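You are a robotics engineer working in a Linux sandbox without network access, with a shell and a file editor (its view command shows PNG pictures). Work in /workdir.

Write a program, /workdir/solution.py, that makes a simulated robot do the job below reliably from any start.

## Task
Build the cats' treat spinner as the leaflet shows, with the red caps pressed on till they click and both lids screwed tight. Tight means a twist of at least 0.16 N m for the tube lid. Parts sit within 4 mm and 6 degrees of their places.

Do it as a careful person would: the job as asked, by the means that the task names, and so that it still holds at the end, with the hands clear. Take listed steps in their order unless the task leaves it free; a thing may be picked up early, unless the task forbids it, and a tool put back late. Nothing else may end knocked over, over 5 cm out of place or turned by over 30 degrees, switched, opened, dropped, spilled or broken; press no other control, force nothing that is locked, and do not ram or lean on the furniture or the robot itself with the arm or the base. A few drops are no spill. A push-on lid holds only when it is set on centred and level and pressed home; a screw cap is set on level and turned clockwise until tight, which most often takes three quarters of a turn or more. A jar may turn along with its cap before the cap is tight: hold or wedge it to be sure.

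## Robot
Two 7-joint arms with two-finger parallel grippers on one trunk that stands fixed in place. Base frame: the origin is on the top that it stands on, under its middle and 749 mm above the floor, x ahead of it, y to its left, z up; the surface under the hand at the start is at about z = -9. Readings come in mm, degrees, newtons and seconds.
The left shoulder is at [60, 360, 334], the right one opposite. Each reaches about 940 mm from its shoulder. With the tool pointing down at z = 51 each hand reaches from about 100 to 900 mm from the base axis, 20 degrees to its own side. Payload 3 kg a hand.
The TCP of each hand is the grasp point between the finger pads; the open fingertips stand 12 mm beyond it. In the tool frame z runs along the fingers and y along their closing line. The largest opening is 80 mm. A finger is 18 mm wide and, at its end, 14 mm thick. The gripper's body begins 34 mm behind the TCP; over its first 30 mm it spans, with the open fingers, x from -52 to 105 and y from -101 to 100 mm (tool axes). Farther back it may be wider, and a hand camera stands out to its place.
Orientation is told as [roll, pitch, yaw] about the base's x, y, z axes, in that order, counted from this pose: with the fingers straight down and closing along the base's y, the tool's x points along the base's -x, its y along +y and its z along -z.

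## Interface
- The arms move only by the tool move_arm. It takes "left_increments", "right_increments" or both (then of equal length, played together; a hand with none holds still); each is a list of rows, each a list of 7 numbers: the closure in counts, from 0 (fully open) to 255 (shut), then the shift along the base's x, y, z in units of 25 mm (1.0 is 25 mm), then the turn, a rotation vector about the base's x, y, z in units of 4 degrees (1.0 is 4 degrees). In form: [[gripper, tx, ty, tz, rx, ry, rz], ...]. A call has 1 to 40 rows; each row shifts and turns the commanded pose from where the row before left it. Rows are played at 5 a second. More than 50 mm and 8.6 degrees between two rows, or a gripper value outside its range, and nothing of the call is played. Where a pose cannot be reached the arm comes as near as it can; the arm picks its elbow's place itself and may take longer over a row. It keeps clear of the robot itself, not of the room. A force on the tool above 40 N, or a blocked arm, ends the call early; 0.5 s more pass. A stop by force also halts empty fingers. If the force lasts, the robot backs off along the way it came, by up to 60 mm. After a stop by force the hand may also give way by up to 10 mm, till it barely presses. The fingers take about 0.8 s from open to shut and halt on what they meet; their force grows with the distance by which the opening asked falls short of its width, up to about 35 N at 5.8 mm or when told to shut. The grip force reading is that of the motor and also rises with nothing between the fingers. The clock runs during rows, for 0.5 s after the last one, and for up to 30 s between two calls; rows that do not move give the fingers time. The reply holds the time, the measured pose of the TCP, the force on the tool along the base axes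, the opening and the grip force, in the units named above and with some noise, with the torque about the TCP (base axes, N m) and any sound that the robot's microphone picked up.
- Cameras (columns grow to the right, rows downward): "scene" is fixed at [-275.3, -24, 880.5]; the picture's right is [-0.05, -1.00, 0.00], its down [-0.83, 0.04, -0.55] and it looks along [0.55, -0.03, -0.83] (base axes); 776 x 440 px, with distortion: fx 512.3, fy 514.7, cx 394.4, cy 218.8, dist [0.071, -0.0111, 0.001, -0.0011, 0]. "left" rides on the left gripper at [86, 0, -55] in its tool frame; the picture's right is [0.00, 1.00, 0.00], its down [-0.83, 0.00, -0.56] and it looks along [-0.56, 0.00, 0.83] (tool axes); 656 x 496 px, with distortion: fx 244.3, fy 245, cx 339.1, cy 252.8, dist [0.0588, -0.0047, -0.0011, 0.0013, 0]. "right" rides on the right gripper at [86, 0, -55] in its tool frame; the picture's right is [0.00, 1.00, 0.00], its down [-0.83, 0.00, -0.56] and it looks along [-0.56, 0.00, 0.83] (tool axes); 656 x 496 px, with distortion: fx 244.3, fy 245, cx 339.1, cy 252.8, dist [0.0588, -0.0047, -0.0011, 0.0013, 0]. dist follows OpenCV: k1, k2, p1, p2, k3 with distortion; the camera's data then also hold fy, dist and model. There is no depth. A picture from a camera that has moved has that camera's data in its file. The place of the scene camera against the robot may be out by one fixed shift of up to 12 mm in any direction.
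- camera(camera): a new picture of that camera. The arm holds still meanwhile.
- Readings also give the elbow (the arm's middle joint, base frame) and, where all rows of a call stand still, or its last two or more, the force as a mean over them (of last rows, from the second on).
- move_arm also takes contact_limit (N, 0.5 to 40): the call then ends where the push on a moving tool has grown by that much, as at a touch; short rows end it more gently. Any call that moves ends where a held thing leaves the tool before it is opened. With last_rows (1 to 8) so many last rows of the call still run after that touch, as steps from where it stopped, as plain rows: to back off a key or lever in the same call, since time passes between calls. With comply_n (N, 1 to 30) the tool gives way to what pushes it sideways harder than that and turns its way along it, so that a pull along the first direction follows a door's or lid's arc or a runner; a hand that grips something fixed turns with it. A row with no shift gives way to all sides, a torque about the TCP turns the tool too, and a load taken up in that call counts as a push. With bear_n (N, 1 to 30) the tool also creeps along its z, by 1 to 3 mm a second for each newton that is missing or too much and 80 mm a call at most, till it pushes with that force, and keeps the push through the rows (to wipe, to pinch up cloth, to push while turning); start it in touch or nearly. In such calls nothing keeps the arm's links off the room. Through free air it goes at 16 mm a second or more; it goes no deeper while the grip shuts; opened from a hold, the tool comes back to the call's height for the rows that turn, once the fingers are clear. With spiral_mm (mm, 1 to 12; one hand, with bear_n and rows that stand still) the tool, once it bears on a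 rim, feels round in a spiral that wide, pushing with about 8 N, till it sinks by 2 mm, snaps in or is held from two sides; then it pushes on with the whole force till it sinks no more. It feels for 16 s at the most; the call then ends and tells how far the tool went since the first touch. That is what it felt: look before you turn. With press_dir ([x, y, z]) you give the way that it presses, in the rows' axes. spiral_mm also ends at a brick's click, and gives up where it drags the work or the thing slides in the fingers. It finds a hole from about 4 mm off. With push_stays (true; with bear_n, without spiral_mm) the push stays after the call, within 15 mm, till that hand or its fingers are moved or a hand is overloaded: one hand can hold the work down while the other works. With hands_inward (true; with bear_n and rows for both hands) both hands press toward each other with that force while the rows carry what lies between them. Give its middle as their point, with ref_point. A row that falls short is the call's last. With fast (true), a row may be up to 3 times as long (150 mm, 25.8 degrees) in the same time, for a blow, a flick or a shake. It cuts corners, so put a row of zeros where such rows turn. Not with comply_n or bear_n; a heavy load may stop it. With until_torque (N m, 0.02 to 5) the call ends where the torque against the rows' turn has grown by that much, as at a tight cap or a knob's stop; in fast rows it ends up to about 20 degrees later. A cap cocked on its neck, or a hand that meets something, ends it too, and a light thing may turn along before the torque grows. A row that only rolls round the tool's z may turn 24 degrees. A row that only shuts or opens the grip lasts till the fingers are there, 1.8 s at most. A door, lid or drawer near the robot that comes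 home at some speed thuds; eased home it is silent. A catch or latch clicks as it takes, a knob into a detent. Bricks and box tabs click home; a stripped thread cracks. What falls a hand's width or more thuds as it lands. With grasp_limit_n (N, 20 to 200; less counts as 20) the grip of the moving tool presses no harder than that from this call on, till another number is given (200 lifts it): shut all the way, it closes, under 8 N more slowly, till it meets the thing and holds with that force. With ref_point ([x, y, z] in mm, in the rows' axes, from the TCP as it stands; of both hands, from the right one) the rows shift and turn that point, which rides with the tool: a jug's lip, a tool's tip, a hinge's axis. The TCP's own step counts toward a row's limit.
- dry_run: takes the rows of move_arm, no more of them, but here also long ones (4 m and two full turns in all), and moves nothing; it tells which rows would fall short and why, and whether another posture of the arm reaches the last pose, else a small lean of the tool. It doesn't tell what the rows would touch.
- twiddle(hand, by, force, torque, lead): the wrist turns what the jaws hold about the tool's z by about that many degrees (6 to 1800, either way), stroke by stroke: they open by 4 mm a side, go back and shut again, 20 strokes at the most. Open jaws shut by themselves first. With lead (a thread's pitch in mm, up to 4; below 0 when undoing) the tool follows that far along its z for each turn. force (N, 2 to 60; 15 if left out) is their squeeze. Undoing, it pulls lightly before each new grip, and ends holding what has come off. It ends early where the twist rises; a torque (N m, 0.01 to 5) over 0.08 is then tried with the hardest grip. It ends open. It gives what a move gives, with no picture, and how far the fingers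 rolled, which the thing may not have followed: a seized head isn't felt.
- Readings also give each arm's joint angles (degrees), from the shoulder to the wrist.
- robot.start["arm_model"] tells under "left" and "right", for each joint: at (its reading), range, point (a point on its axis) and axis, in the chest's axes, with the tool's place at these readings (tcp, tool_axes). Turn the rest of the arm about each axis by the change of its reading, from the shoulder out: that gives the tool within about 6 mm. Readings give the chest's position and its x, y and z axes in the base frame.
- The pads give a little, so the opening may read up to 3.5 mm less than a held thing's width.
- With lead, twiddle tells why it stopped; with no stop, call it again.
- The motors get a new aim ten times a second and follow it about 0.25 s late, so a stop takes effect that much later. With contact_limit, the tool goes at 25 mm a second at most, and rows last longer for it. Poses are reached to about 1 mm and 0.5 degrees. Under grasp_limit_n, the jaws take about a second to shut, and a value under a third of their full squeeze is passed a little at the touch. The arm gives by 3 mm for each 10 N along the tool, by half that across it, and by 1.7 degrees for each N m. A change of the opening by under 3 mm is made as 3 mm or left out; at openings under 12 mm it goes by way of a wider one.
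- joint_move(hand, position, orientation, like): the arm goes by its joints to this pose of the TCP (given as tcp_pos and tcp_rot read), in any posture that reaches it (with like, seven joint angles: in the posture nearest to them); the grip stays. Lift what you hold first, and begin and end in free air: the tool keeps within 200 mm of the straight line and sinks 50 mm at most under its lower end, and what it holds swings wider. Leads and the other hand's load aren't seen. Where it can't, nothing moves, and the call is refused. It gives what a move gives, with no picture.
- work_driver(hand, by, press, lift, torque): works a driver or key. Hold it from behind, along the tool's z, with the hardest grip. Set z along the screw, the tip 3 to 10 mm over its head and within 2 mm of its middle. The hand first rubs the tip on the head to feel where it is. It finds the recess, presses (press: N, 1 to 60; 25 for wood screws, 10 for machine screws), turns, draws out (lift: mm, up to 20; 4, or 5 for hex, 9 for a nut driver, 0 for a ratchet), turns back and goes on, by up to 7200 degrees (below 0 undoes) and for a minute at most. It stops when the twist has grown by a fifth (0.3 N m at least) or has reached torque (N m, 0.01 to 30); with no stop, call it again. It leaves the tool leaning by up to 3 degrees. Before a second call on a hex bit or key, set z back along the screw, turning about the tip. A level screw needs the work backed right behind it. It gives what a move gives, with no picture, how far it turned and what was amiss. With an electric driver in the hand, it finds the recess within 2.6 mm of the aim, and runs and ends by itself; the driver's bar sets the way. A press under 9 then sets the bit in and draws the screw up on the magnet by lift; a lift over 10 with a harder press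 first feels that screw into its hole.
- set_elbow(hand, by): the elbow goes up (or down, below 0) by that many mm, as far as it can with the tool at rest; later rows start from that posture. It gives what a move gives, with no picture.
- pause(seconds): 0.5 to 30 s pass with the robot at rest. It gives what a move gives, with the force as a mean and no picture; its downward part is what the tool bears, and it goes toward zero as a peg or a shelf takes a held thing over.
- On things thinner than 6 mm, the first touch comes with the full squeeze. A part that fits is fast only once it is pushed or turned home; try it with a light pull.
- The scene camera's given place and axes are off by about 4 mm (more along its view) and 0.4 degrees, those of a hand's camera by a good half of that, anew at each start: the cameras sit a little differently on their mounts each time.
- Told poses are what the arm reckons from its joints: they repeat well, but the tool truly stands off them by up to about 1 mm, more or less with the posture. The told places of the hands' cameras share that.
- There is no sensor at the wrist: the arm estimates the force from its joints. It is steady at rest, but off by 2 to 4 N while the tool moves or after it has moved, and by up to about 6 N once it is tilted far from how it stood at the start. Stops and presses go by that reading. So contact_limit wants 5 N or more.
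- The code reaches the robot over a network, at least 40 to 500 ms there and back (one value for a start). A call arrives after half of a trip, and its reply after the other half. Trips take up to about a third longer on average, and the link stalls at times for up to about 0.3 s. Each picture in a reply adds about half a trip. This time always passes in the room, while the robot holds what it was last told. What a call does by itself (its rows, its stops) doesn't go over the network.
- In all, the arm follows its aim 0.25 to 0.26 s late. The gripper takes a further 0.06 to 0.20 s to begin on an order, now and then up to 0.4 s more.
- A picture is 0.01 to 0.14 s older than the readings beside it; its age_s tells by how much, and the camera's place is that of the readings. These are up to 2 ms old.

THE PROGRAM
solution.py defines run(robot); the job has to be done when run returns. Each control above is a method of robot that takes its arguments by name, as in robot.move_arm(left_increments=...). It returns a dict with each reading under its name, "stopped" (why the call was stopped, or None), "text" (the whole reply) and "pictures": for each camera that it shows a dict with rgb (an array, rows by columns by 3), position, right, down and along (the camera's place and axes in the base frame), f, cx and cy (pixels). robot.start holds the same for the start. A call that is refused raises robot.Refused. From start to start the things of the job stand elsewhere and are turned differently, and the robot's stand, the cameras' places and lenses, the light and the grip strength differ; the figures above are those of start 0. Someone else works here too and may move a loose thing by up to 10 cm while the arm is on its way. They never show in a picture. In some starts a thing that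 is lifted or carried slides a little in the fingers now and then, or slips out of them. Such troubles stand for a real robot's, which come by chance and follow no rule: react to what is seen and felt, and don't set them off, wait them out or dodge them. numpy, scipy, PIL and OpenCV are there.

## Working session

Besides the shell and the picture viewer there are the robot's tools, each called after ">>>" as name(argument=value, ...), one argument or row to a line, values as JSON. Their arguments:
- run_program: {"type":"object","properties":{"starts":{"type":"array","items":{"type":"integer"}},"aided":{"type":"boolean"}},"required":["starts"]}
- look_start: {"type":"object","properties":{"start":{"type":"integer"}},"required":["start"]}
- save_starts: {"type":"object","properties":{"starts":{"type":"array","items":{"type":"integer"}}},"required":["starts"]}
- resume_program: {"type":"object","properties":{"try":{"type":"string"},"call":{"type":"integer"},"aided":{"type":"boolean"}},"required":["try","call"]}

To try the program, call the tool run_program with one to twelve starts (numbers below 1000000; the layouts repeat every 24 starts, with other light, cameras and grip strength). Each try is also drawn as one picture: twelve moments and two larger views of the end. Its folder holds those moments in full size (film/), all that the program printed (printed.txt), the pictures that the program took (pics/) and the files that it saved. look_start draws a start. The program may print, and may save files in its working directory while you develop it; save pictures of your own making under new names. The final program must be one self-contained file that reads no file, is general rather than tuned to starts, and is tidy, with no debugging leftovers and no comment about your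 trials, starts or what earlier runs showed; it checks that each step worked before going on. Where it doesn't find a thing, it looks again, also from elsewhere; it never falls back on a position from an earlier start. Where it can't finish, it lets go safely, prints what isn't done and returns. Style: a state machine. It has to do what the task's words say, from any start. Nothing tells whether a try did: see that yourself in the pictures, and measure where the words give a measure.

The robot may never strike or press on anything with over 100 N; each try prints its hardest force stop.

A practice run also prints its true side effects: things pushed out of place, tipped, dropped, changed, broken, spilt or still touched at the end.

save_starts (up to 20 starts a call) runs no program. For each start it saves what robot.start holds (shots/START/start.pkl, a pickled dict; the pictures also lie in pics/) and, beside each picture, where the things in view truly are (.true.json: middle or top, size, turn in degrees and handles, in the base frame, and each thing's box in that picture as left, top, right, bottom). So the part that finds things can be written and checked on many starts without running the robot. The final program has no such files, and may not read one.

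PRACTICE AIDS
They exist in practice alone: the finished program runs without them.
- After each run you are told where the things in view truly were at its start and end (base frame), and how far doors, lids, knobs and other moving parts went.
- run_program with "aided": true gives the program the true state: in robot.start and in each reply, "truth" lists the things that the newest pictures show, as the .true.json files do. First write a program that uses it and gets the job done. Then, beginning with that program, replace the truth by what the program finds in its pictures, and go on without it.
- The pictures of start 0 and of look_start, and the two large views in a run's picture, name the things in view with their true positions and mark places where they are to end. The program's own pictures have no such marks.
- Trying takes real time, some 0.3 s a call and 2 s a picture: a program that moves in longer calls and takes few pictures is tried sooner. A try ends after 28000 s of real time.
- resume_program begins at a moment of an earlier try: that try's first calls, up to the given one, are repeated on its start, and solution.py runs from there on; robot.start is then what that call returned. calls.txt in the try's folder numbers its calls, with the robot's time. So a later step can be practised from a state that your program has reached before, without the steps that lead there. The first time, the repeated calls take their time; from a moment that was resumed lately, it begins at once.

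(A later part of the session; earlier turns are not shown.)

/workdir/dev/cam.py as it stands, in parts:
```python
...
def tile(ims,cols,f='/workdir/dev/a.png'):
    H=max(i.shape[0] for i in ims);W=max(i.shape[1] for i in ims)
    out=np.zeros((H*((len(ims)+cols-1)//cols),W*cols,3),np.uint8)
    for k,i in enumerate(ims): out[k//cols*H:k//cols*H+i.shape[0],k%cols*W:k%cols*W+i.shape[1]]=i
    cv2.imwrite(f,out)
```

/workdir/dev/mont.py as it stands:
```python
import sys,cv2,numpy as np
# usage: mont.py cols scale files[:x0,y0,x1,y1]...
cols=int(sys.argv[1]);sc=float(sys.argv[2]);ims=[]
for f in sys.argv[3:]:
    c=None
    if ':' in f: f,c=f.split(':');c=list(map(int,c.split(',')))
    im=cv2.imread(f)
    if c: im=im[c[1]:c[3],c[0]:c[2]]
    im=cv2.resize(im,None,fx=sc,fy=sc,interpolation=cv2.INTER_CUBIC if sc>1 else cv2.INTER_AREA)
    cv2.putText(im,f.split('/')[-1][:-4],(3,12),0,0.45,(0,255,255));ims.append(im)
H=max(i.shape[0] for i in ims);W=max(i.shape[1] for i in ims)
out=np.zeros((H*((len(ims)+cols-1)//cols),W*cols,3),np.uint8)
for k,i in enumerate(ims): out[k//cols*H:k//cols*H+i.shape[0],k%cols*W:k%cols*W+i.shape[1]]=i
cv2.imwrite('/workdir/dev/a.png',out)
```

View /workdir/dev/a.png

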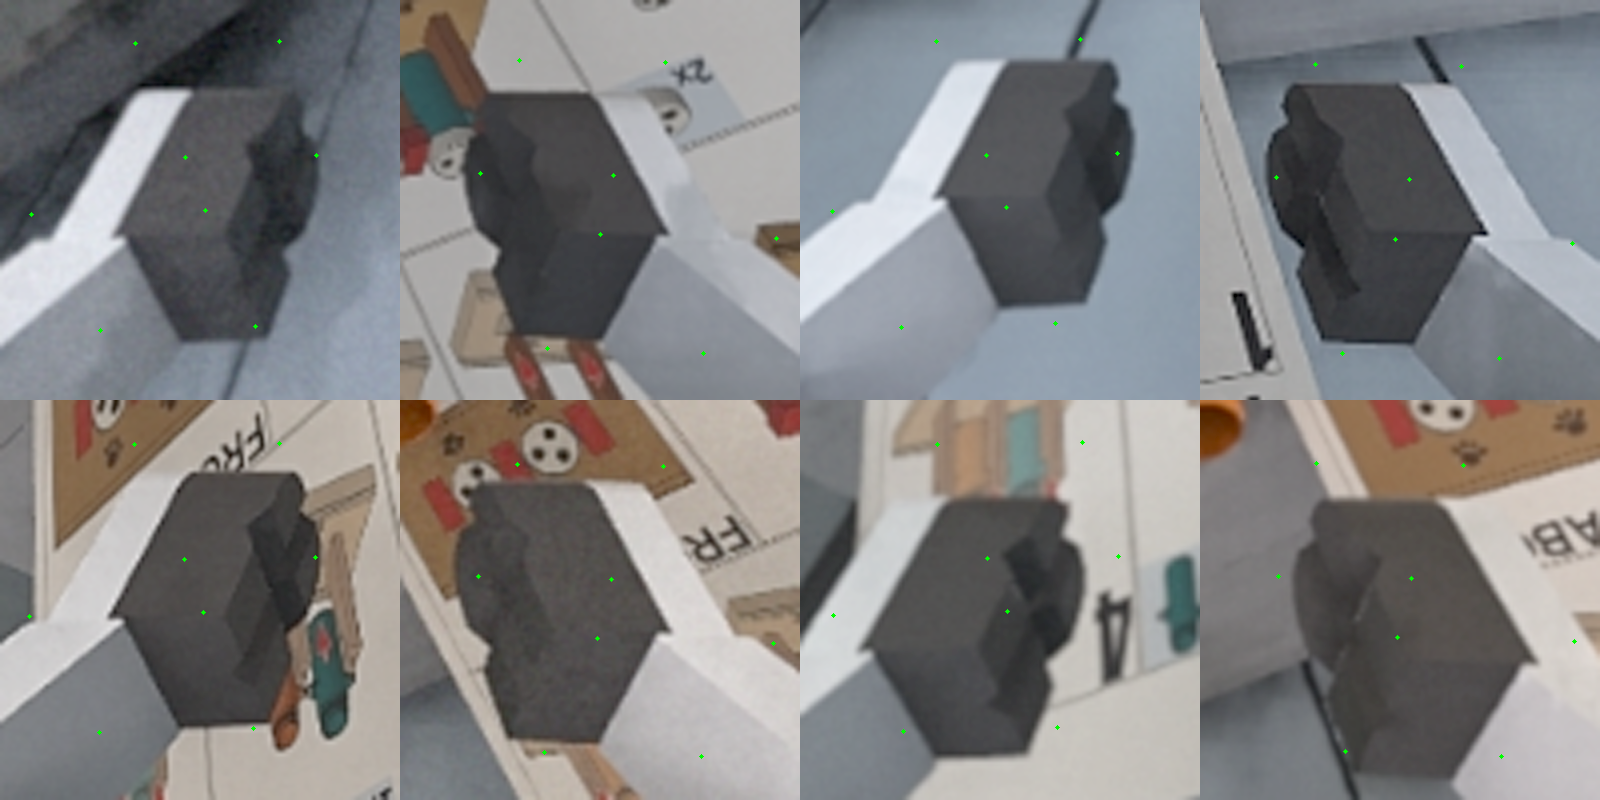

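```bash
mkdir -p /workdir/src; cd /workdir/src; cat > 10_geometry.py <<'E'
"""Builds the cats' treat spinner: three uprights, two tubes, three caps, two lids.

Lengths are in mm, angles in degrees, poses are 4 x 4 matrices in the base frame.
"""
import itertools
from collections import namedtuple

import cv2
import numpy as np
from numpy.linalg import inv, norm
from scipy.sparse.csgraph import dijkstra
from scipy.spatial.transform import Rotation

# ---------------------------------------------------------------- geometry

X, Y, Z = np.eye(3)

# A box, or a cylinder along its z; half holds the half sizes.
Solid = namedtuple("Solid", "pose half round")


def shift(offset):
    pose = np.eye(4)
    pose[:3, 3] = offset
    return pose


def turn(rotation_vector):
    pose = np.eye(4)
    pose[:3, :3] = cv2.Rodrigues(np.radians(np.asarray(rotation_vector, float)))[0]
    return pose


def turn_of(pose):
    return Rotation.from_matrix(pose[..., :3, :3]).as_rotvec(degrees=True)


def place_of(pose):
    return pose[..., :3, 3]


def yaw_of(pose):
    return np.degrees(np.arctan2(pose[1, 0], pose[0, 0]))


def angle_between(a, b):
    return np.degrees(np.arctan2(norm(np.cross(a, b)), np.dot(a, b)))


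def apply(pose, points):
    """Points (n, 3) carried by one pose or by a stack of poses."""
    return points @ np.swapaxes(pose[..., :3, :3], -1, -2) + pose[..., None, :3, 3]


def box(centre, size):
    return Solid(shift(centre), np.array(size) / 2, False)


def cylinder(centre, diameter, length, rotation=(0, 0, 0)):
    return Solid(shift(centre) @ turn(rotation), np.array([diameter, diameter, length]) / 2, True)


def placed(pose, solids):
    return [solid._replace(pose=pose @ solid.pose) for solid in solids]


def corners(solid):
    if solid.round:
        around = np.radians(np.arange(0, 360, 30))
        unit = [(np.cos(a), np.sin(a), z) for a in around for z in (-1, 1)]
    else:
        unit = list(itertools.product((-1, 1), repeat=3))
    return apply(solid.pose, np.array(unit) * solid.half)


def distance_to(solids, points):
    """Signed distance from each point to the nearest of the solids."""
    flat = points.reshape(-1, 3).T
    nearest = np.full(flat.shape[1], 1e4)
    for solid in solids:
        x, y, z = np.abs(solid.pose[:3, :3].T @ (flat - solid.pose[:3, 3:]))
        if solid.round:
            x, y = np.sqrt(x * x + y * y) - solid.half[0], -1e4
        else:
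            x, y = x - solid.half[0], y - solid.half[1]
        z = z - solid.half[2]
        outside = np.sqrt(np.maximum(x, 0) ** 2 + np.maximum(y, 0) ** 2 + np.maximum(z, 0) ** 2)
        inside = np.minimum(np.maximum(np.maximum(x, y), z), 0)
        nearest = np.minimum(nearest, outside + inside)
    return nearest.reshape(points.shape[:-1])


def hidden_by(solids, points, eye):
    """Which points have one of the solids between them and the eye."""
    hidden = np.zeros(len(points), bool)
    for solid in solids:
        to_solid = inv(solid.pose)
        start = apply(to_solid, points)
        ray = apply(to_solid, eye[None]) - start + 1e-9
        half = solid.half - 0.15
        one, other = (-half - start) / ray, (half - start) / ray
        enter, leave = np.minimum(one, other), np.maximum(one, other)
        if solid.round:
            a = np.sum(ray[:, :2] ** 2, 1)
            b = np.sum(ray[:, :2] * start[:, :2], 1)
            c = np.sum(start[:, :2] ** 2, 1) - half[0] ** 2
            root = np.sqrt(np.maximum(b * b - a * c, 0))
            enter[:, 0], leave[:, 0] = (-b - root) / a, (-b + root) / a
        hidden |= np.maximum(enter.max(1), 0) < np.minimum(leave.min(1), 1)
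    return hidden


E
cat > 30_arm.py <<'E'
# ---------------------------------------------------------------- the robot's shape and reach

# Link length, offset and twist of the seven joints (modified Denavit-Hartenberg).
LINKS = [(0, 333, 0), (0, 0, -90), (0, 316, 90), (82.5, 0, 90),
         (-82.5, 384, -90), (0, 0, 90), (88, 0, 90)]
LINK_POSES = [turn(twist * X) @ shift((length, 0, offset)) for length, offset, twist in LINKS]
FLANGE_TO_TOOL = shift(207 * Z) @ turn(135 * Z)

# Balls that fill the links: link (from 0), x, y, z, radius.
ARM_BALLS = np.array([
    (0, 0, -75, 0, 60), (0, 0, -20, 0, 64), (0, 0, -20, -70, 62), (0, 0, 0, -125, 62),
    (0, 0, 0, -180, 62), (1, 0, 0, 25, 62), (1, 0, 0, 75, 60), (1, 0, -65, 25, 62),
    (1, 0, -125, 0, 60), (1, 0, -175, 0, 60), (2, 0, 0, -95, 60), (2, 30, 10, -45, 58),
    (2, 82, 20, 0, 56), (2, 82, 60, 0, 54), (3, 0, 0, 20, 56), (3, 0, 0, 60, 54),
    (3, -45, 35, 20, 56), (3, -82, 70, 0, 58), (3, -82, 115, 0, 58), (4, 0, 0, -215, 58),
    (4, 0, 40, -170, 48), (4, 0, 75, -125, 36), (4, 0, 88, -85, 34), (4, 0, 88, -45, 40),
    (4, 0, 80, 0, 52), (4, 0, 35, 0, 52), (5, 0, 0, 5, 52), (5, 45, 10, 0, 50),
    (5, 88, 38, 0, 48), (5, 88, -10, 0, 48), (6, 0, 0, 45, 46), (6, 0, 0, 75, 46),
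    (6, 35, 35, 82, 28), (6, 55, 55, 84, 24)], float)
BALL_LINK = ARM_BALLS[:, 0].astype(int)

# Balls that fill the gripper's body, the plug on its back and the camera, in the tool frame.
HAND_BALLS = np.array(
    [(0, y, -52, 20) for y in np.linspace(-86, 86, 11)]
    + [(0, y, -80, 26) for y in np.linspace(-79, 79, 7)]
    + [(-41, y, z, 13) for y in (-12, 12) for z in (-51, -70)]
    + [(93, 0, -65, 22), (72, 0, -85, 11), (52, 0, -100, 11)], float)

# The camera mast and the feet of the two arms.
ROBOT_BODY = [cylinder((0, 0, 20), 114, 60), cylinder((0, 0, 62), 84, 40),
              box((-28, 0, 90), (190, 58, 26)), cylinder((-85, 0, 95), 76, 40),
              cylinder((-92, 0, 590), 42, 1000, (0, -10, 0))]
for foot_y in (360, -360):
    ROBOT_BODY += [cylinder((55, foot_y, 70), 160, 140), box((-15, foot_y, 65), (165, 185, 130))]
FOOT_PLATES = [box((28, foot_y, -5), (256, 192, 12)) for foot_y in (360, -360)]


def finger_balls(opening):
    one = [(x, y, z, 3) for x in (-6, 6) for y in (3, 11) for z in (9.5, -3)]
    one += [(0, 11, -13, 10), (0, 14, -26, 12)]
    return np.array([(x, side * (opening / 2 + y), z, r) for side in (-1, 1) for x, y, z, r in one])


def spin(radians):
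    """A stack of turns about z."""
    pose = np.tile(np.eye(4), np.shape(radians) + (1, 1))
    pose[..., 0, 0] = pose[..., 1, 1] = np.cos(radians)
    pose[..., 1, 0] = np.sin(radians)
    pose[..., 0, 1] = -pose[..., 1, 0]
    return pose


class Arm:
    """Kinematics of one arm. A posture is seven joint angles as the readings give them."""

    ZERO = np.array([0, 0, 0, 0, 0, 180, 45])

    def __init__(self, side, start):
        model = start["arm_model"][side]
        mirror = -1 if side == "left" else 1
        self.sense = np.array([mirror, 1, mirror, -1, mirror, -1, mirror])
        self.low, self.high = np.array(model["range"]).T
        self.base = shift(np.add(start["chest position"], model["point"][0]) - LINKS[0][1] * Z)

    def frames(self, postures):
        joints = spin(np.radians(np.atleast_2d(postures) * self.sense + self.ZERO))
        frame, frames = self.base, []
        for index, link in enumerate(LINK_POSES):
            frame = frame @ link @ joints[:, index]
            frames.append(frame)
        return np.stack(frames + [frame @ FLANGE_TO_TOOL], 1)

    def tool(self, posture):
        return self.frames(posture)[0, 7]

    def slack(self, postures):
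        """How far each joint is from the nearer end of its range."""
        return np.minimum(postures - self.low, self.high - postures)

    def postures_for(self, tool, step=4):
        """The postures that reach a pose, with the last joint as the free parameter."""
        q7 = np.radians(np.tile(np.arange(-160, 161, step), 2))
        wrist = tool @ inv(FLANGE_TO_TOOL) @ spin(-q7) @ inv(LINK_POSES[6])
        shoulder = apply(inv(wrist), place_of(self.base @ LINK_POSES[0])[None])[:, 0]
        upper, fore = complex(-82.5, -316), complex(-82.5, 384)
        cosine = (abs(upper) ** 2 + abs(fore) ** 2 - np.sum(shoulder ** 2, 1)) / (2 * abs(upper * fore))
        q4 = np.arccos(np.clip(cosine, -1, 1)) + np.angle(upper) - np.angle(fore)
        span = upper * np.exp(-1j * q4) - fore
        sine = shoulder[:, 2] / span.real
        q5 = np.arcsin(np.clip(sine, -1, 1))
        q5[len(q5) // 2:] = np.pi - q5[len(q5) // 2:]
        q6 = np.arctan2(span.imag, span.real * np.cos(q5)) - np.arctan2(shoulder[:, 1], shoulder[:, 0])
        rest = wrist @ inv(LINK_POSES[3] @ spin(q4) @ LINK_POSES[4] @ spin(q5) @ LINK_POSES[5] @ spin(q6))
        q1 = np.arctan2(rest[:, 1, 2], rest[:, 0, 2])
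        q2 = np.arccos(np.clip(rest[:, 2, 2], -1, 1))
        q3 = np.arctan2(rest[:, 2, 1], -rest[:, 2, 0])
        real = (np.abs(cosine) < 1) & (np.abs(sine) < 1)
        joints = np.degrees(np.stack([q1, q2, q3, q4, q5, q6, q7], 1)[real])
        joints = np.vstack([joints, joints * [1, -1, 1, 1, 1, 1, 1] + [180, 0, 180, 0, 0, 0, 0]])
        postures = ((joints - self.ZERO) * self.sense - self.low) % 360 + self.low
        return postures[self.slack(postures).min(1) > 0]

    def jacobian(self, frames):
        """Tool motion per radian of each joint, with 300 mm counted as one radian."""
        axes = frames[:, :7, :3, 2] * self.sense[:, None]
        levers = place_of(frames[:, 7:]) - place_of(frames[:, :7])
        return np.swapaxes(np.concatenate([np.cross(axes, levers) / 300, axes], 2), 1, 2)

    def follow(self, postures, tool):
        """Where the postures go if the tool moves to a near pose, and which of them get there."""
        for _ in range(4):
            frames = self.frames(postures)
            error = np.hstack([(place_of(tool) - place_of(frames[:, 7])) / 300,
                               np.radians(turn_of(tool @ inv(frames[:, 7])))])
            jacobian = self.jacobian(frames)
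            transposed = np.swapaxes(jacobian, 1, 2)
            step = transposed @ np.linalg.solve(jacobian @ transposed + 1e-3 * np.eye(6), error[..., None])
            postures = postures + np.degrees(step[..., 0])
        return postures, norm(error, axis=1) < 0.003

    def dexterity(self, postures):
        return np.linalg.svd(self.jacobian(self.frames(postures)), compute_uv=False)[:, -1]

    def balls(self, postures):
        """The middles of the balls of the links, and the tool's poses."""
        frames = self.frames(postures)
        links = frames[:, BALL_LINK]
        return np.einsum("nbij,bj->nbi", links[..., :3, :3], ARM_BALLS[:, 1:4]) + place_of(links), frames[:, 7]


E
cd ..; cat > dev/build.sh <<'E'
#!/bin/bash
# build.sh [extra files]: dev/sol.py = clean program, solution.py = program + extras
cd /workdir; cat src/[0-9]*.py > dev/sol.py; cat dev/sol.py "$@" > solution.py
E
chmod +x dev/build.sh; dev/build.sh; cat > dev/t.py <<'E'
from sol import *
import pickle,time
np.set_printoptions(precision=2,suppress=True,linewidth=150)
for i in (0,3,16,22):
  s=pickle.load(open(f'/workdir/shots/{i}/start.pkl','rb'))
  for h in('left','right'):
    a=Arm(h,s);q=np.array(s[h+'_joint angles']);T=a.tool(q)
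    t=time.time();Q=a.postures_for(T);t=time.time()-t
    print(place_of(T)-s[h+'_tcp_pos'],np.diag(T),len(Q),np.abs(a.frames(Q)[:,7]-T).max(),np.abs(Q-q).max(1).min(),t,a.dexterity(q),a.follow(Q,shift(30*Z)@T)[1].mean())
for i in range(24):
  s=pickle.load(open(f'/workdir/shots/{i}/start.pkl','rb'));print(i,s['left_tcp_pos'],s['right_tcp_pos'],np.abs([s['left_tcp_rot'],s['right_tcp_rot']]).max(),s['arm_model']['left']['point'][0])
E
cd dev; python3 t.py
```

```text
[-0.22  0.33 -0.93] [-1.  1. -1.  1.] 49 3.979039320256561e-13 23.082765551808098 0.0008060932159423828 [0.49] 1.0
[-0.4  -0.48 -0.6 ] [-1.  1. -1.  1.] 52 3.410605131648481e-13 2.928335731545576 0.00044798851013183594 [0.56] 1.0
[ 0.27  0.11 -0.24] [-1.  1. -1.  1.] 26 4.547473508864641e-13 2.716817304406078 0.00044846534729003906 [0.35] 1.0
[ 0.42  0.48 -0.22] [-1.  1. -1.  1.] 53 4.547473508864641e-13 3.321504658975435 0.0003807544708251953 [0.53] 1.0
[ 0.22 -0.21  0.34] [-1.  1. -1.  1.] 49 9.094947017729282e-13 5.187692625992321 0.0004169940948486328 [0.49] 1.0
[ 0.08 -0.78 -0.44] [-1.  1. -1.  1.] 42 6.252776074688882e-13 8.738727876098016 0.0003540515899658203 [0.44] 1.0
[ 0.48  0.79 -0.18] [-1.  1. -1.  1.] 39 4.547473508864641e-13 6.434989759320098 0.00039267539978027344 [0.43] 1.0
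[ 0.26 -0.06  0.72] [-1.  1. -1.  1.] 52 4.547473508864641e-13 0.411880565819456 0.00041103363037109375 [0.53] 1.0
0 [535.4, 164.3, 291.0] [413.1, -317.3, 292.3] 0.1 [60.0, 360.0, 0.0]
1 [619.2, 189.4, 256.8] [457.0, -297.5, 347.9] 0.0 [60.0, 360.0, 0.0]
2 [528.4, 185.4, 272.8] [483.0, -227.9, 308.8] 0.1 [60.0, 360.0, 0.0]
3 [586.7, -90.5, 281.9] [450.1, -520.5, 350.4] 0.1 [60.0, 360.0, 0.0]
4 [590.3, -86.2, 323.0] [423.5, -521.9, 338.4] 0.0 [60.0, 360.0, 0.0]
5 [552.4, 88.6, 249.4] [458.0, -328.8, 298.9] 0.1 [60.0, 360.0, 0.0]
6 [567.3, 58.1, 292.9] [449.4, -301.0, 285.1] 0.1 [60.0, 360.0, 0.0]
7 [571.7, -5.5, 285.6] [476.1, -473.5, 287.4] 0.1 [60.0, 360.0, 0.0]
8 [564.8, 47.8, 299.0] [401.3, -334.3, 269.6] 0.0 [60.0, 360.0, 0.0]
9 [551.4, 97.5, 268.2] [461.9, -303.8, 257.9] 0.0 [60.0, 360.0, 0.0]
10 [551.8, 95.1, 299.1] [535.7, -286.4, 257.5] 0.1 [60.0, 360.0, 0.0]
11 [583.9, 102.3, 268.9] [422.2, -342.1, 317.9] 0.1 [60.0, 360.0, 0.0]
12 [636.6, 212.2, 295.4] [643.6, -262.6, 325.4] 0.0 [60.0, 360.0, 0.0]
13 [679.2, 115.4, 319.6] [554.8, -389.6, 329.8] 0.2 [60.0, 360.0, 0.0]
14 [583.4, 42.3, 281.1] [515.2, -428.0, 252.2] 0.1 [60.0, 360.0, 0.0]
15 [582.9, 202.6, 330.8] [495.8, -281.5, 294.4] 0.1 [60.0, 360.0, 0.0]
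16 [572.9, 349.4, 280.1] [625.6, -203.8, 303.6] 0.0 [60.0, 360.0, 0.0]
17 [608.2, -18.7, 290.8] [450.7, -498.2, 250.6] 0.1 [60.0, 360.0, 0.0]
18 [655.6, 145.6, 295.6] [561.1, -340.7, 307.1] 0.1 [60.0, 360.0, 0.0]
19 [622.8, 1.1, 318.5] [479.9, -379.3, 282.4] 0.1 [60.0, 360.0, 0.0]
20 [528.7, 96.7, 343.0] [508.3, -243.0, 250.3] 0.1 [60.0, 360.0, 0.0]
21 [485.1, -17.2, 340.8] [475.4, -478.0, 275.4] 0.1 [60.0, 360.0, 0.0]
22 [620.8, 96.7, 265.1] [501.3, -367.5, 281.0] 0.0 [60.0, 360.0, 0.0]
23 [589.8, 1.6, 268.9] [485.6, -349.8, 271.9] 0.0 [60.0, 360.0, 0.0]
```

```bash
cd /workdir/src; python3 - <<'E'
s=open('30_arm.py').read()
s=s.replace("def postures_for(self, tool, step=4):","def postures_for(self, tool):").replace("np.arange(-160, 161, step)","np.arange(-160, 161)")
s=s.replace("""        return postures[self.slack(postures).min(1) > 0]
""","""        postures = postures[self.slack(postures).min(1) > JOINT_SLACK]
        travel = np.cumsum(np.abs(np.diff(postures, axis=0, prepend=postures[:1])).max(1))
        return postures[np.unique(travel // 9, return_index=True)[1]]
""").replace("FLANGE_TO_TOOL = shift(207 * Z) @ turn(135 * Z)\n","FLANGE_TO_TOOL = shift(207 * Z) @ turn(135 * Z)\nTOOL_DOWN = turn(180 * Y)\nJOINT_SLACK = 3\nSIDES = (\"left\", \"right\")\nOTHER = dict(zip(SIDES, SIDES[::-1]))\n")
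s+='''class Room:
    """What one arm has to keep clear of, and its ways through that."""

    WAY_GAP = 25

    def __init__(self, arm, solids, other_balls, opening, load=None):
        self.arm, self.solids, self.other_balls = arm, solids + ROBOT_BODY + FOOT_PLATES, other_balls
        self.tip_balls = finger_balls(opening)
        if load is not None:
            self.tip_balls = np.vstack([self.tip_balls, load])

    def tip_gap(self, tools):
        balls = self.tip_balls
        return (distance_to(self.solids, apply(tools, balls[:, :3])) - balls[:, 3]).min(-1)

    def hand_gap(self, tools):
        return (distance_to(self.solids, apply(tools, HAND_BALLS[:, :3])) - HAND_BALLS[:, 3]).min(-1)

    def arm_gap(self, postures):
        """The least gap between the links and the room, the other arm or the arm's own trunk."""
        def between(a, a_radii, b, b_radii):
            square = np.sum(a * a, -1)[..., None] + np.sum(b * b, -1)[..., None, :]
            square = square - 2 * a @ np.swapaxes(b, -1, -2)
            return (np.sqrt(np.abs(square)) - a_radii[:, None] - b_radii).min((-1, -2))

        links, tools = self.arm.balls(postures)
        radii, moving, trunk, wrist = ARM_BALLS[:, 4], BALL_LINK > 1, BALL_LINK <= 1, BALL_LINK >= 4
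        on_tool = np.vstack([HAND_BALLS, self.tip_balls])
        whole = np.concatenate([links, apply(tools, on_tool[:, :3])], 1)
        whole_radii = np.concatenate([radii, on_tool[:, 3]])
        end = np.concatenate([wrist, np.ones(len(on_tool), bool)])
        return np.min([(distance_to(self.solids, links[:, moving]) - radii[moving]).min(1),
                       between(whole, whole_radii, self.other_balls, radii) - 20,
                       between(whole[:, end], whole_radii[end], links[:, trunk], radii[trunk])], 0)

    def gap(self, postures):
        tools = self.arm.frames(postures)[:, 7]
        return np.min([self.tip_gap(tools), self.hand_gap(tools), self.arm_gap(postures)], 0)

    def postures_along(self, tools):
        """Postures for the first of these poses that can go straight on through the rest.

        Gives them with their costs, the cheapest first.
        """
        nothing = np.zeros((0, 7)), np.zeros(0)
        tools = np.array([step for a, b in zip(tools, tools[1:]) for step in steps_between(a, b)]
                         + [tools[-1]])
        tip, hand = self.tip_gap(tools).min(), self.hand_gap(tools).min()
        if tip < 0.5 or hand < 1.5:
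            return nothing
        postures = self.arm.postures_for(tools[-1])
        cost = np.zeros(len(postures))
        for tool in tools[::-1]:
            if not len(postures):
                return nothing
            postures, reached = self.arm.follow(postures, tool)
            slack, gap = self.arm.slack(postures), self.arm_gap(postures)
            dexterity = self.arm.dexterity(postures)
            cost = np.maximum(cost, 4 * np.exp(-slack / 9).sum(1) + 5 * np.exp(-np.maximum(gap, 0) / 18)
                              + 5 * np.exp(-dexterity / 0.09) + 0.6 * (postures[:, 2] / 100) ** 2)
            keep = reached & (slack.min(1) > JOINT_SLACK) & (gap > 8) & (dexterity > 0.05)
            postures, cost = postures[keep], cost[keep]
        order = np.argsort(cost)
        return postures[order], cost[order] + 2 * np.exp(-hand / 10)

    def way(self, start, goal):
        """Postures that lead from start to goal with clear straight legs between them, or None."""
        ends = np.array([start, goal])
        end_gaps = self.gap(ends)

        def clear(a, b):
            postures = np.linspace(a, b, int(np.abs(b - a).max() / 1.5) + 2)
            from_ends = np.abs(postures[:, None] - ends).max(2)
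            wanted = np.minimum(self.WAY_GAP, (end_gaps - 3 + 0.4 * from_ends).min(1))
            return bool(np.all(self.gap(postures) > wanted))

        random = np.random.default_rng(0)
        nodes, tested, found = ends, {}, None
        for spread in (0, 8, 15, 25, 25, 40, 40, 60, 90):
            if spread:
                more = start + random.uniform(-0.2, 1.2, (90, 1)).clip(0, 1) * (goal - start)
                more = np.clip(more + random.normal(0, spread, more.shape),
                               self.arm.low + 8, self.arm.high - 8)
                nodes = np.vstack([nodes, more[self.gap(more) > self.WAY_GAP + 15][:35]])
            tips = place_of(self.arm.frames(nodes)[:, 7])
            length = norm(nodes[:, None] - nodes, axis=2) + norm(tips[:, None] - tips, axis=2) / 4 + 20
            for _ in range(80):
                for (a, b), is_clear in tested.items():
                    if not is_clear:
                        length[a, b] = length[b, a] = np.inf
                total, before = dijkstra(length, indices=1, return_predecessors=True)
                if np.isinf(total[0]):
                    break
                chain = [0]
                while chain[-1] != 1:
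                    leg = (chain[-1], before[chain[-1]])
                    if leg not in tested:
                        tested[leg] = clear(*nodes[list(leg)])
                    if not tested[leg]:
                        break
                    chain.append(leg[1])
                else:
                    return nodes[chain]
        return found


'''
s=s.replace("nodes, tested, found = ends, {}, None","nodes, tested = ends, {}").replace("return found","return None")
open('30_arm.py','w').write(s)
s=open('10_geometry.py').read()
s=s.replace('''def box(centre''','''def steps_between(a, b):
    """Poses on the straight way from a up to, but without, b."""
    offset, rotation = place_of(b) - place_of(a), turn_of(inv(a) @ b)
    count = int(max(norm(offset) / 35, norm(rotation) / 15)) + 1
    return [shift(offset * n / count) @ a @ turn(rotation * n / count) for n in range(count)]


def box(centre''')
open('10_geometry.py','w').write(s)
E
cat > 60_hands.py <<'E'
# ---------------------------------------------------------------- moving

PARKED = {"left": np.array([35., -45, 0, 105, 0, 100, 0]), "right": np.array([0., -45, 0, 105, 0, 100, 0])}


class Setback(Exception):
    """A step did not work; the state machine decides how to go on."""


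def tool_at(position, yaw=0, pitch=0):
    return shift(position) @ turn(yaw * Z) @ turn(pitch * Y) @ TOOL_DOWN


class Hands:
    """The robot's controls in terms of poses, with the latest readings."""

    def __init__(self, robot):
        self.robot, self.reading = robot, robot.start
        self.arms = {side: Arm(side, robot.start) for side in SIDES}
        self.closure = dict.fromkeys(SIDES, 0)
        self.sounds = []

    def tool(self, side):
        pose = shift(self.reading[side + "_tcp_pos"])
        pose[:3, :3] = Rotation.from_euler("xyz", self.reading[side + "_tcp_rot"], degrees=True).as_matrix()
        return pose @ TOOL_DOWN

    def posture(self, side):
        return np.array(self.reading[side + "_joint angles"])

    def force(self, side):
        return np.array(self.reading[side + "_wrist_force"])

    def opening(self, side):
        return self.reading[side + "_opening"]

    def call(self, control, **arguments):
        """Runs a control and tells whether it ran to its end."""
        try:
            self.reading = getattr(self.robot, control)(**arguments)
        except self.robot.Refused as refusal:
            raise Setback(f"{control} was refused: {refusal}") from None
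        self.sounds += [line for line in self.reading["text"].splitlines() if line.startswith("heard")]
        return not self.reading["stopped"]

    def rows(self, side, tools, step):
        rows, last = [], self.tool(side)
        for tool in tools:
            offset, rotation = place_of(tool) - place_of(last), turn_of(tool @ inv(last))
            count = min(int(max(norm(offset) / step, norm(rotation) / 7)) + 1, 36 // len(tools))
            rows += [[self.closure[side], *(offset / count / 25).tolist(),
                      *(rotation / count / 4).tolist()]] * count
            last = tool
        return rows

    def move(self, side, *tools, step=30, rest=0, **options):
        """Goes straight through these poses, then stands still for some rows."""
        rows = self.rows(side, tools, step) + [[self.closure[side], 0, 0, 0, 0, 0, 0]] * rest
        return self.call("move_arm", **{side + "_increments": rows}, **options)

    def move_by(self, side, offset, **options):
        return self.move(side, shift(offset) @ self.tool(side), **options)

    def can_move(self, side, *tools):
        reply = self.robot.dry_run(**{side + "_increments": self.rows(side, tools, 30)})
        return "fall short" not in reply["text"]

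    def grip(self, side, opening):
        closure = int(round(255 * (1 - opening / 80)))
        if closure != self.closure[side]:
            self.closure[side] = closure
            self.move(side, rest=1)

    def swing(self, side, posture):
        """Goes by the joints, in legs short enough for the tool to stay near a straight line."""
        arm, start = self.arms[side], self.posture(side)
        tips = place_of(arm.frames(np.linspace(start, posture, 15))[:, 7])
        if (norm(tips - np.linspace(tips[0], tips[-1], 15), axis=1).max() > 120
                or tips[:, 2].min() < min(tips[0, 2], tips[-1, 2]) - 25):
            return self.swing(side, (start + posture) / 2) and self.swing(side, posture)
        tool = arm.tool(posture)
        angles = Rotation.from_matrix((tool @ TOOL_DOWN)[:3, :3]).as_euler("xyz", degrees=True)
        return self.call("joint_move", hand=side, position=place_of(tool).tolist(),
                         orientation=angles.tolist(), like=posture.tolist())


E
cd ..; cat > dev/collect.py <<'E'
import pickle,time
def log(*a): print(*a,file=open('log.txt','a'))
LOOKOUTS={'right':[((350,-330,430),-15,10),((380,-520,430),-50,20),((380,-150,430),50,20),((270,-110,400),110,25)],
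 'left':[((380,60,430),-30,10),((250,110,400),-110,25),((350,170,440),35,15)]}
def run(robot):
    np.set_printoptions(precision=1,suppress=True,linewidth=150)
    H=Hands(robot); data=[]
    def pic(side,tag):
        r=robot.camera(camera=side); data.append((tag,side,r['pictures'][side],H.tool(side) if side!='scene' else None,H.opening(side) if side!='scene' else None))
    walls=[Solid(turn(a*Z)@shift((d+500,0,0)),np.array([500,2000,2000]),False) for a,d in((0,720),(25,640),(45,590))]
    def goto(side,tool,solids,q=None):
        o=OTHER[side]; room=Room(H.arms[side],solids,H.arms[o].balls(H.posture(o))[0][0],80)
        t=time.time()
        if q is None:
            Q,c=room.postures_along([tool])
            if not len(Q): log('no posture'); return False
            k=np.argmin(c+norm(Q-H.posture(side),axis=1)/200); q=Q[k]
            if c[k]>4: return False
        w=room.way(H.posture(side),q)
        if w is None: log('no way'); return False
        t=time.time()-t
        for p in w[1:]:
            try: H.swing(side,p)
            except Setback as e: log(e); return False
        log(side,len(w),round(t,2),H.reading['time'],q,H.posture(side)-q,H.reading['stopped'])
        return True
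    for s in SIDES:
        p=place_of(H.tool(s)); H.move_by(s,[min(0,max(-120,430-p[0])),0,420-p[2]])
    high=walls+[box((1300,0,0),(1800,3000,560)),box((0,0,0),(3000,3000,240))]
    goto('left',None,high,PARKED['left'])
    b=[t for t in robot.start['truth'] if 'board' in t['name']][0]; l=[t for t in robot.start['truth'] if 'leaf' in t['name']][0]
    low=walls+[box((0,0,0),(3000,3000,210)),Solid(shift(l['centre'])@turn(l['yaw']*Z),np.array(l['size'])/2,False)]
    for s in('right','left'):
        for p,y,t in LOOKOUTS[s]:
            if goto(s,tool_at(p,y,t),high): pic(s,'survey')
        H.grip(s,20); pic(s,'f20'); H.grip(s,80)
        n=0
        for y,t in ((0,0),(90,10),(-90,10),(30,50),(180,10),(-60,45),(60,-10)):
            y+=40 if s=='right' else -40
            T=tool_at((0,0,0),y,t); T=shift([*b['centre'][:2],20])@T@shift(-(np.array([86,0,-55])+230*np.array([-.36,0,.93])))
            if n<4 and goto(s,T,low): H.move(s,rest=1); pic(s,'board'); n+=1
        goto(s,None,low,PARKED[s])
    pic('scene','survey');pic('left','park');pic('right','park')
    pickle.dump(data,open('data.pkl','wb'))
E
dev/build.sh dev/collect.py
```

```text
(no output)
```

>>> run_program(
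  starts=[0],
  aided=true,
)

```text
start 0: the program ran to its end; ended at 71 s after 54 calls; force stops 0; side effects: none; picture: runs/008_start0/film.png
truly, at the start (base frame, mm): spinner board middle [242.0, -165.0, 7.0], turned 41.0 degrees; slotted upright middle [27.0, 163.0, -1.0], turned 39.0 degrees; slotted upright middle [102.0, 99.0, -1.0], turned 33.0 degrees; slotted upright middle [227.0, -12.0, -1.0], turned 51.0 degrees; treat tube middle [528.0, -273.0, 38.0], turned 129.0 degrees; treat tube middle [377.0, -439.0, 38.0], turned 174.0 degrees; end cap middle [415.0, 170.0, -1.0], turned 28.0 degrees; end cap middle [439.0, 10.0, -1.0], turned 21.0 degrees; end cap middle [157.0, 259.0, -1.0], turned -109.0 degrees; tube lid middle [457.0, -87.0, -1.0], turned 143.0 degrees; tube lid middle [345.0, -299.0, -1.0], turned 43.0 degrees; leaflet middle [736.0, -177.0, 123.0], turned -52.0 degrees
truly, at the end (base frame, mm): spinner board middle [242.0, -165.0, 7.0], turned 41.0 degrees; slotted upright middle [27.0, 163.0, -1.0], turned 39.0 degrees; slotted upright middle [102.0, 99.0, -1.0], turned 33.0 degrees; slotted upright middle [227.0, -12.0, -1.0], turned 51.0 degrees; treat tube middle [528.0, -273.0, 38.0], turned 129.0 degrees; treat tube middle [377.0, -439.0, 38.0], turned 174.0 degrees; end cap middle [415.0, 170.0, -1.0], turned 28.0 degrees; end cap middle [439.0, 10.0, -1.0], turned 21.0 degrees; end cap middle [157.0, 259.0, -1.0], turned -109.0 degrees; tube lid middle [457.0, -87.0, -1.0], turned 143.0 degrees; tube lid middle [345.0, -299.0, -1.0], turned 43.0 degrees
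```

```bash
cd /workdir/runs/008*; cut -c1-200 log.txt; tail -1 calls.txt; cd pics;  python3 /workdir/dev/mont.py 5 0.5 $(ls *.png | tail -n +4)
```

```text
left 2 0.0 5.9 [ 35. -45.   0. 105.   0. 100.   0.] [-1.2  0.1  0.5 -0.1  0.6  0.2 -0.7] None
right 2 0.01 7.1 [  2.8 -42.6   0.6 140.9   3.5  91.2  18. ] [-0.3 -0.2  0.1  0.3  0.1 -0.2 -0.1] None
right 2 0.01 9.5 [-14.8 -24.6 -13.  126.6   2.7  95.8  24. ] [-0.2  0.   0.2  0.   0.   0.1  0.1] None
right 2 0.01 12.5 [ 22.8 -19.4  11.3 122.   -2.1  96.2 -17. ] [-0.9 -0.2  0.7  0.1  0.3 -0.1 -0.3] None
right 2 0.01 15.2 [ 46.  -33.1  12.8 139.3 -13.1  88.2 -52. ] [-0.6  0.1  0.6 -0.1  0.  -0.  -0. ] None
right 2 0.01 21.2 [   4.1  -67.4   73.5  170.9   60.3   66.1 -113. ] [ 1.7  4.5 -2.3  0.5 -3.1 -4.1  2.2] None
no posture
right 2 0.01 26.7 [ 54.1  23.    4.6 123.2 -10.1  83.6  -5. ] [-1.3  0.   1.3  0.1 -0.5  0.   0.3] None
right 3 0.03 30.6 [ 26.3   7.7 -10.5 144.3  27.4  69.8  16. ] [ 2.1  0.2 -2.1 -0.2  0.1  0.3 -0.3] None
no posture
right 2 0.0 35.9 [  0. -45.   0. 105.   0. 100.   0.] [ 0.1  0.   0.   0.  -0.1  0.   0.1] None
left 2 0.01 38.3 [ 33.  -15.8   8.1 119.4   4.   86.1  10. ] [-0.6 -0.1  0.5  0.1  0.1 -0.1 -0.3] None
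left 2 0.01 41.0 [ 58.  -33.9   5.2 140.1 -15.4  90.8 -46. ] [-1.7 -0.4  1.5  0.3  0.5 -0.4 -0.5] None
left 2 0.01 44.6 [  8.8 -35.3  12.9 134.4  19.5  89.4  52. ] [ 0.  -0.1 -0.1  0.1  0.  -0.   0.1] None
left 2 0.01 50.2 [ 61.8  14.    9.  125.   -3.3  41.2  33. ] [-1.5  0.1  1.5 -0.  -0.7  0.1  0.6] None
left 2 0.01 53.7 [100.6  12.8 -33.7 131.1  27.3  36.6  96. ] [-3.2 -0.7  3.3  0.3 -1.7 -0.5  1.3] None
left 2 0.01 59.1 [ 77.5  18.5  -2.1 117.2  -9.7  50.5 -48. ] [-0.1 -0.   0.1 -0.1 -0.   0.3  0.1] None
left 3 0.02 64.3 [   0.7   27.1   71.9  133.4  -51.7   40.2 -110. ] [ 0.2 -0.5 -0.2  0.1  0.6 -0.2 -0.8] None
left 2 0.01 70.5 [ 35. -45.   0. 105.   0. 100.   0.] [-1.4 -0.2  0.4  0.2  0.9 -0.3 -0.6] None
54 71.2 s camera
```

View /workdir/dev/a.png

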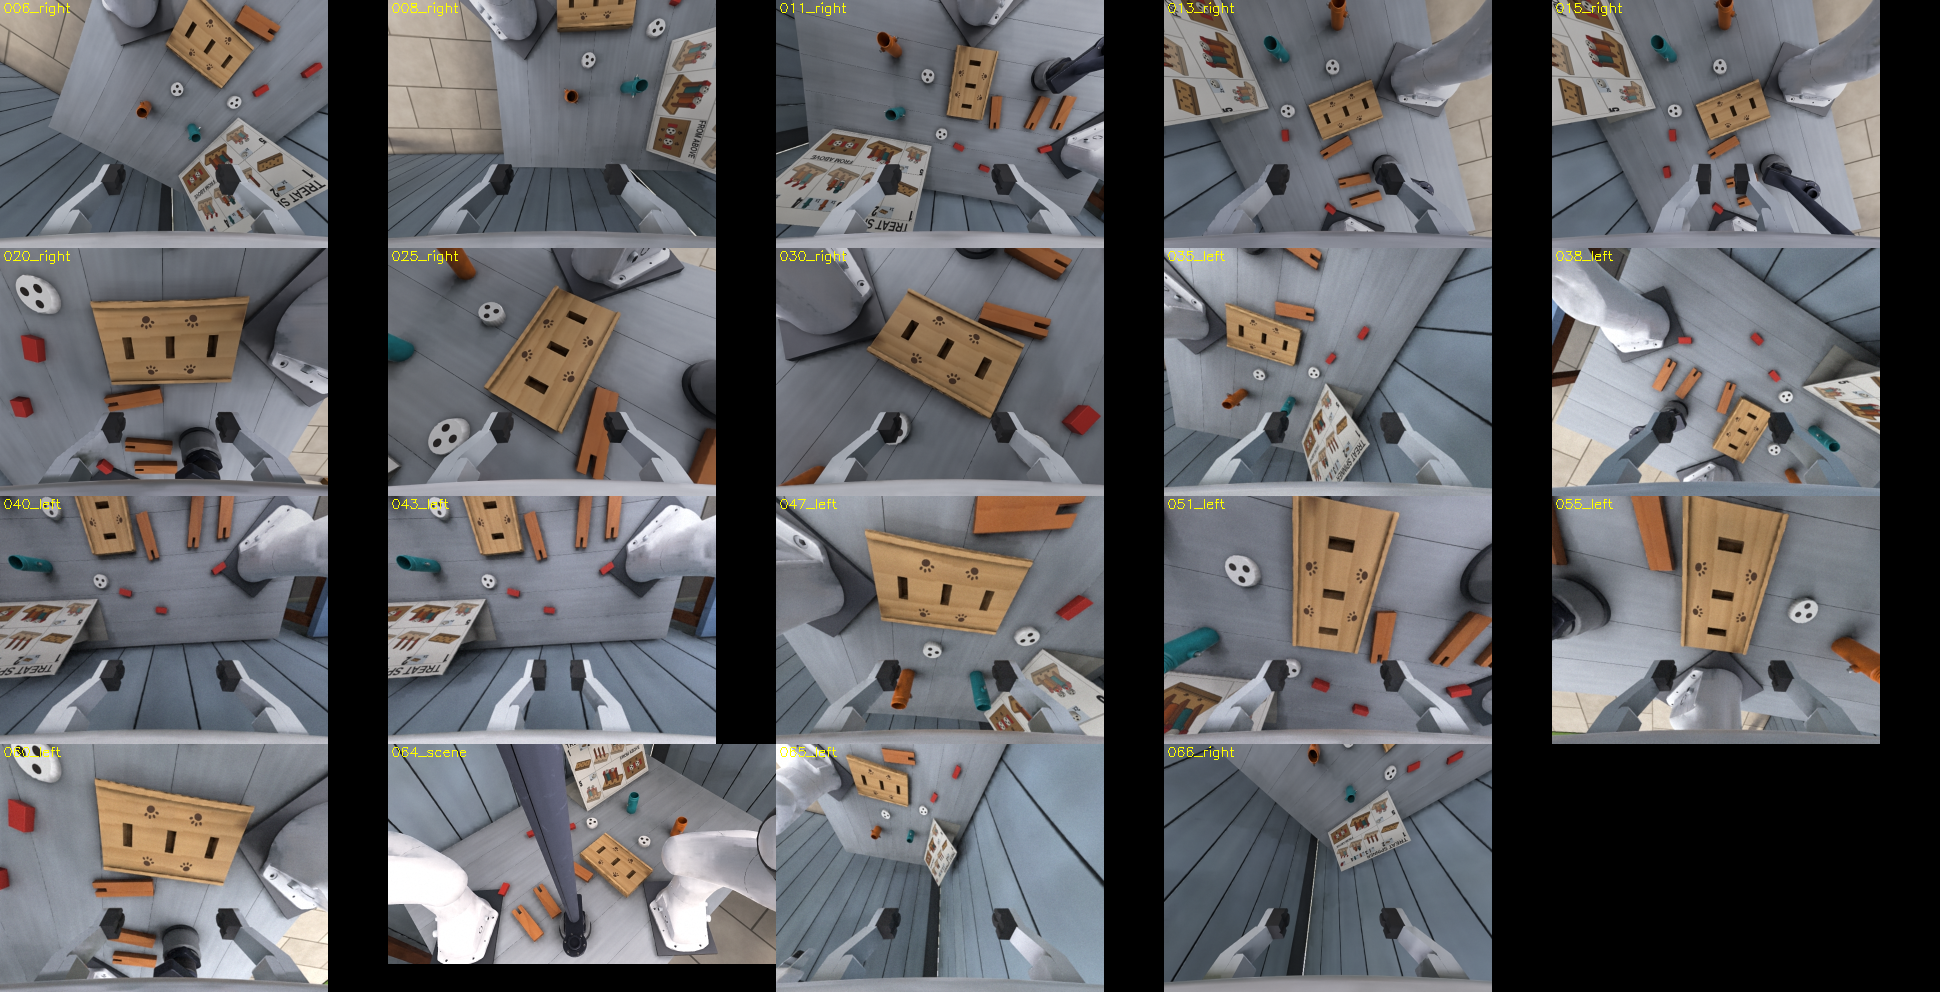

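```bash
cd /workdir; sed -i 's/\[35., -45, 0, 105, 0, 100, 0\]/[45., -45, 0, 105, 0, 135, 0]/; s/\[0., -45, 0, 105, 0, 100, 0\]/[0., -45, 0, 105, 0, 135, 0]/' src/60_hands.py; dev/build.sh dev/collect.py
```

```text
(no output)
```

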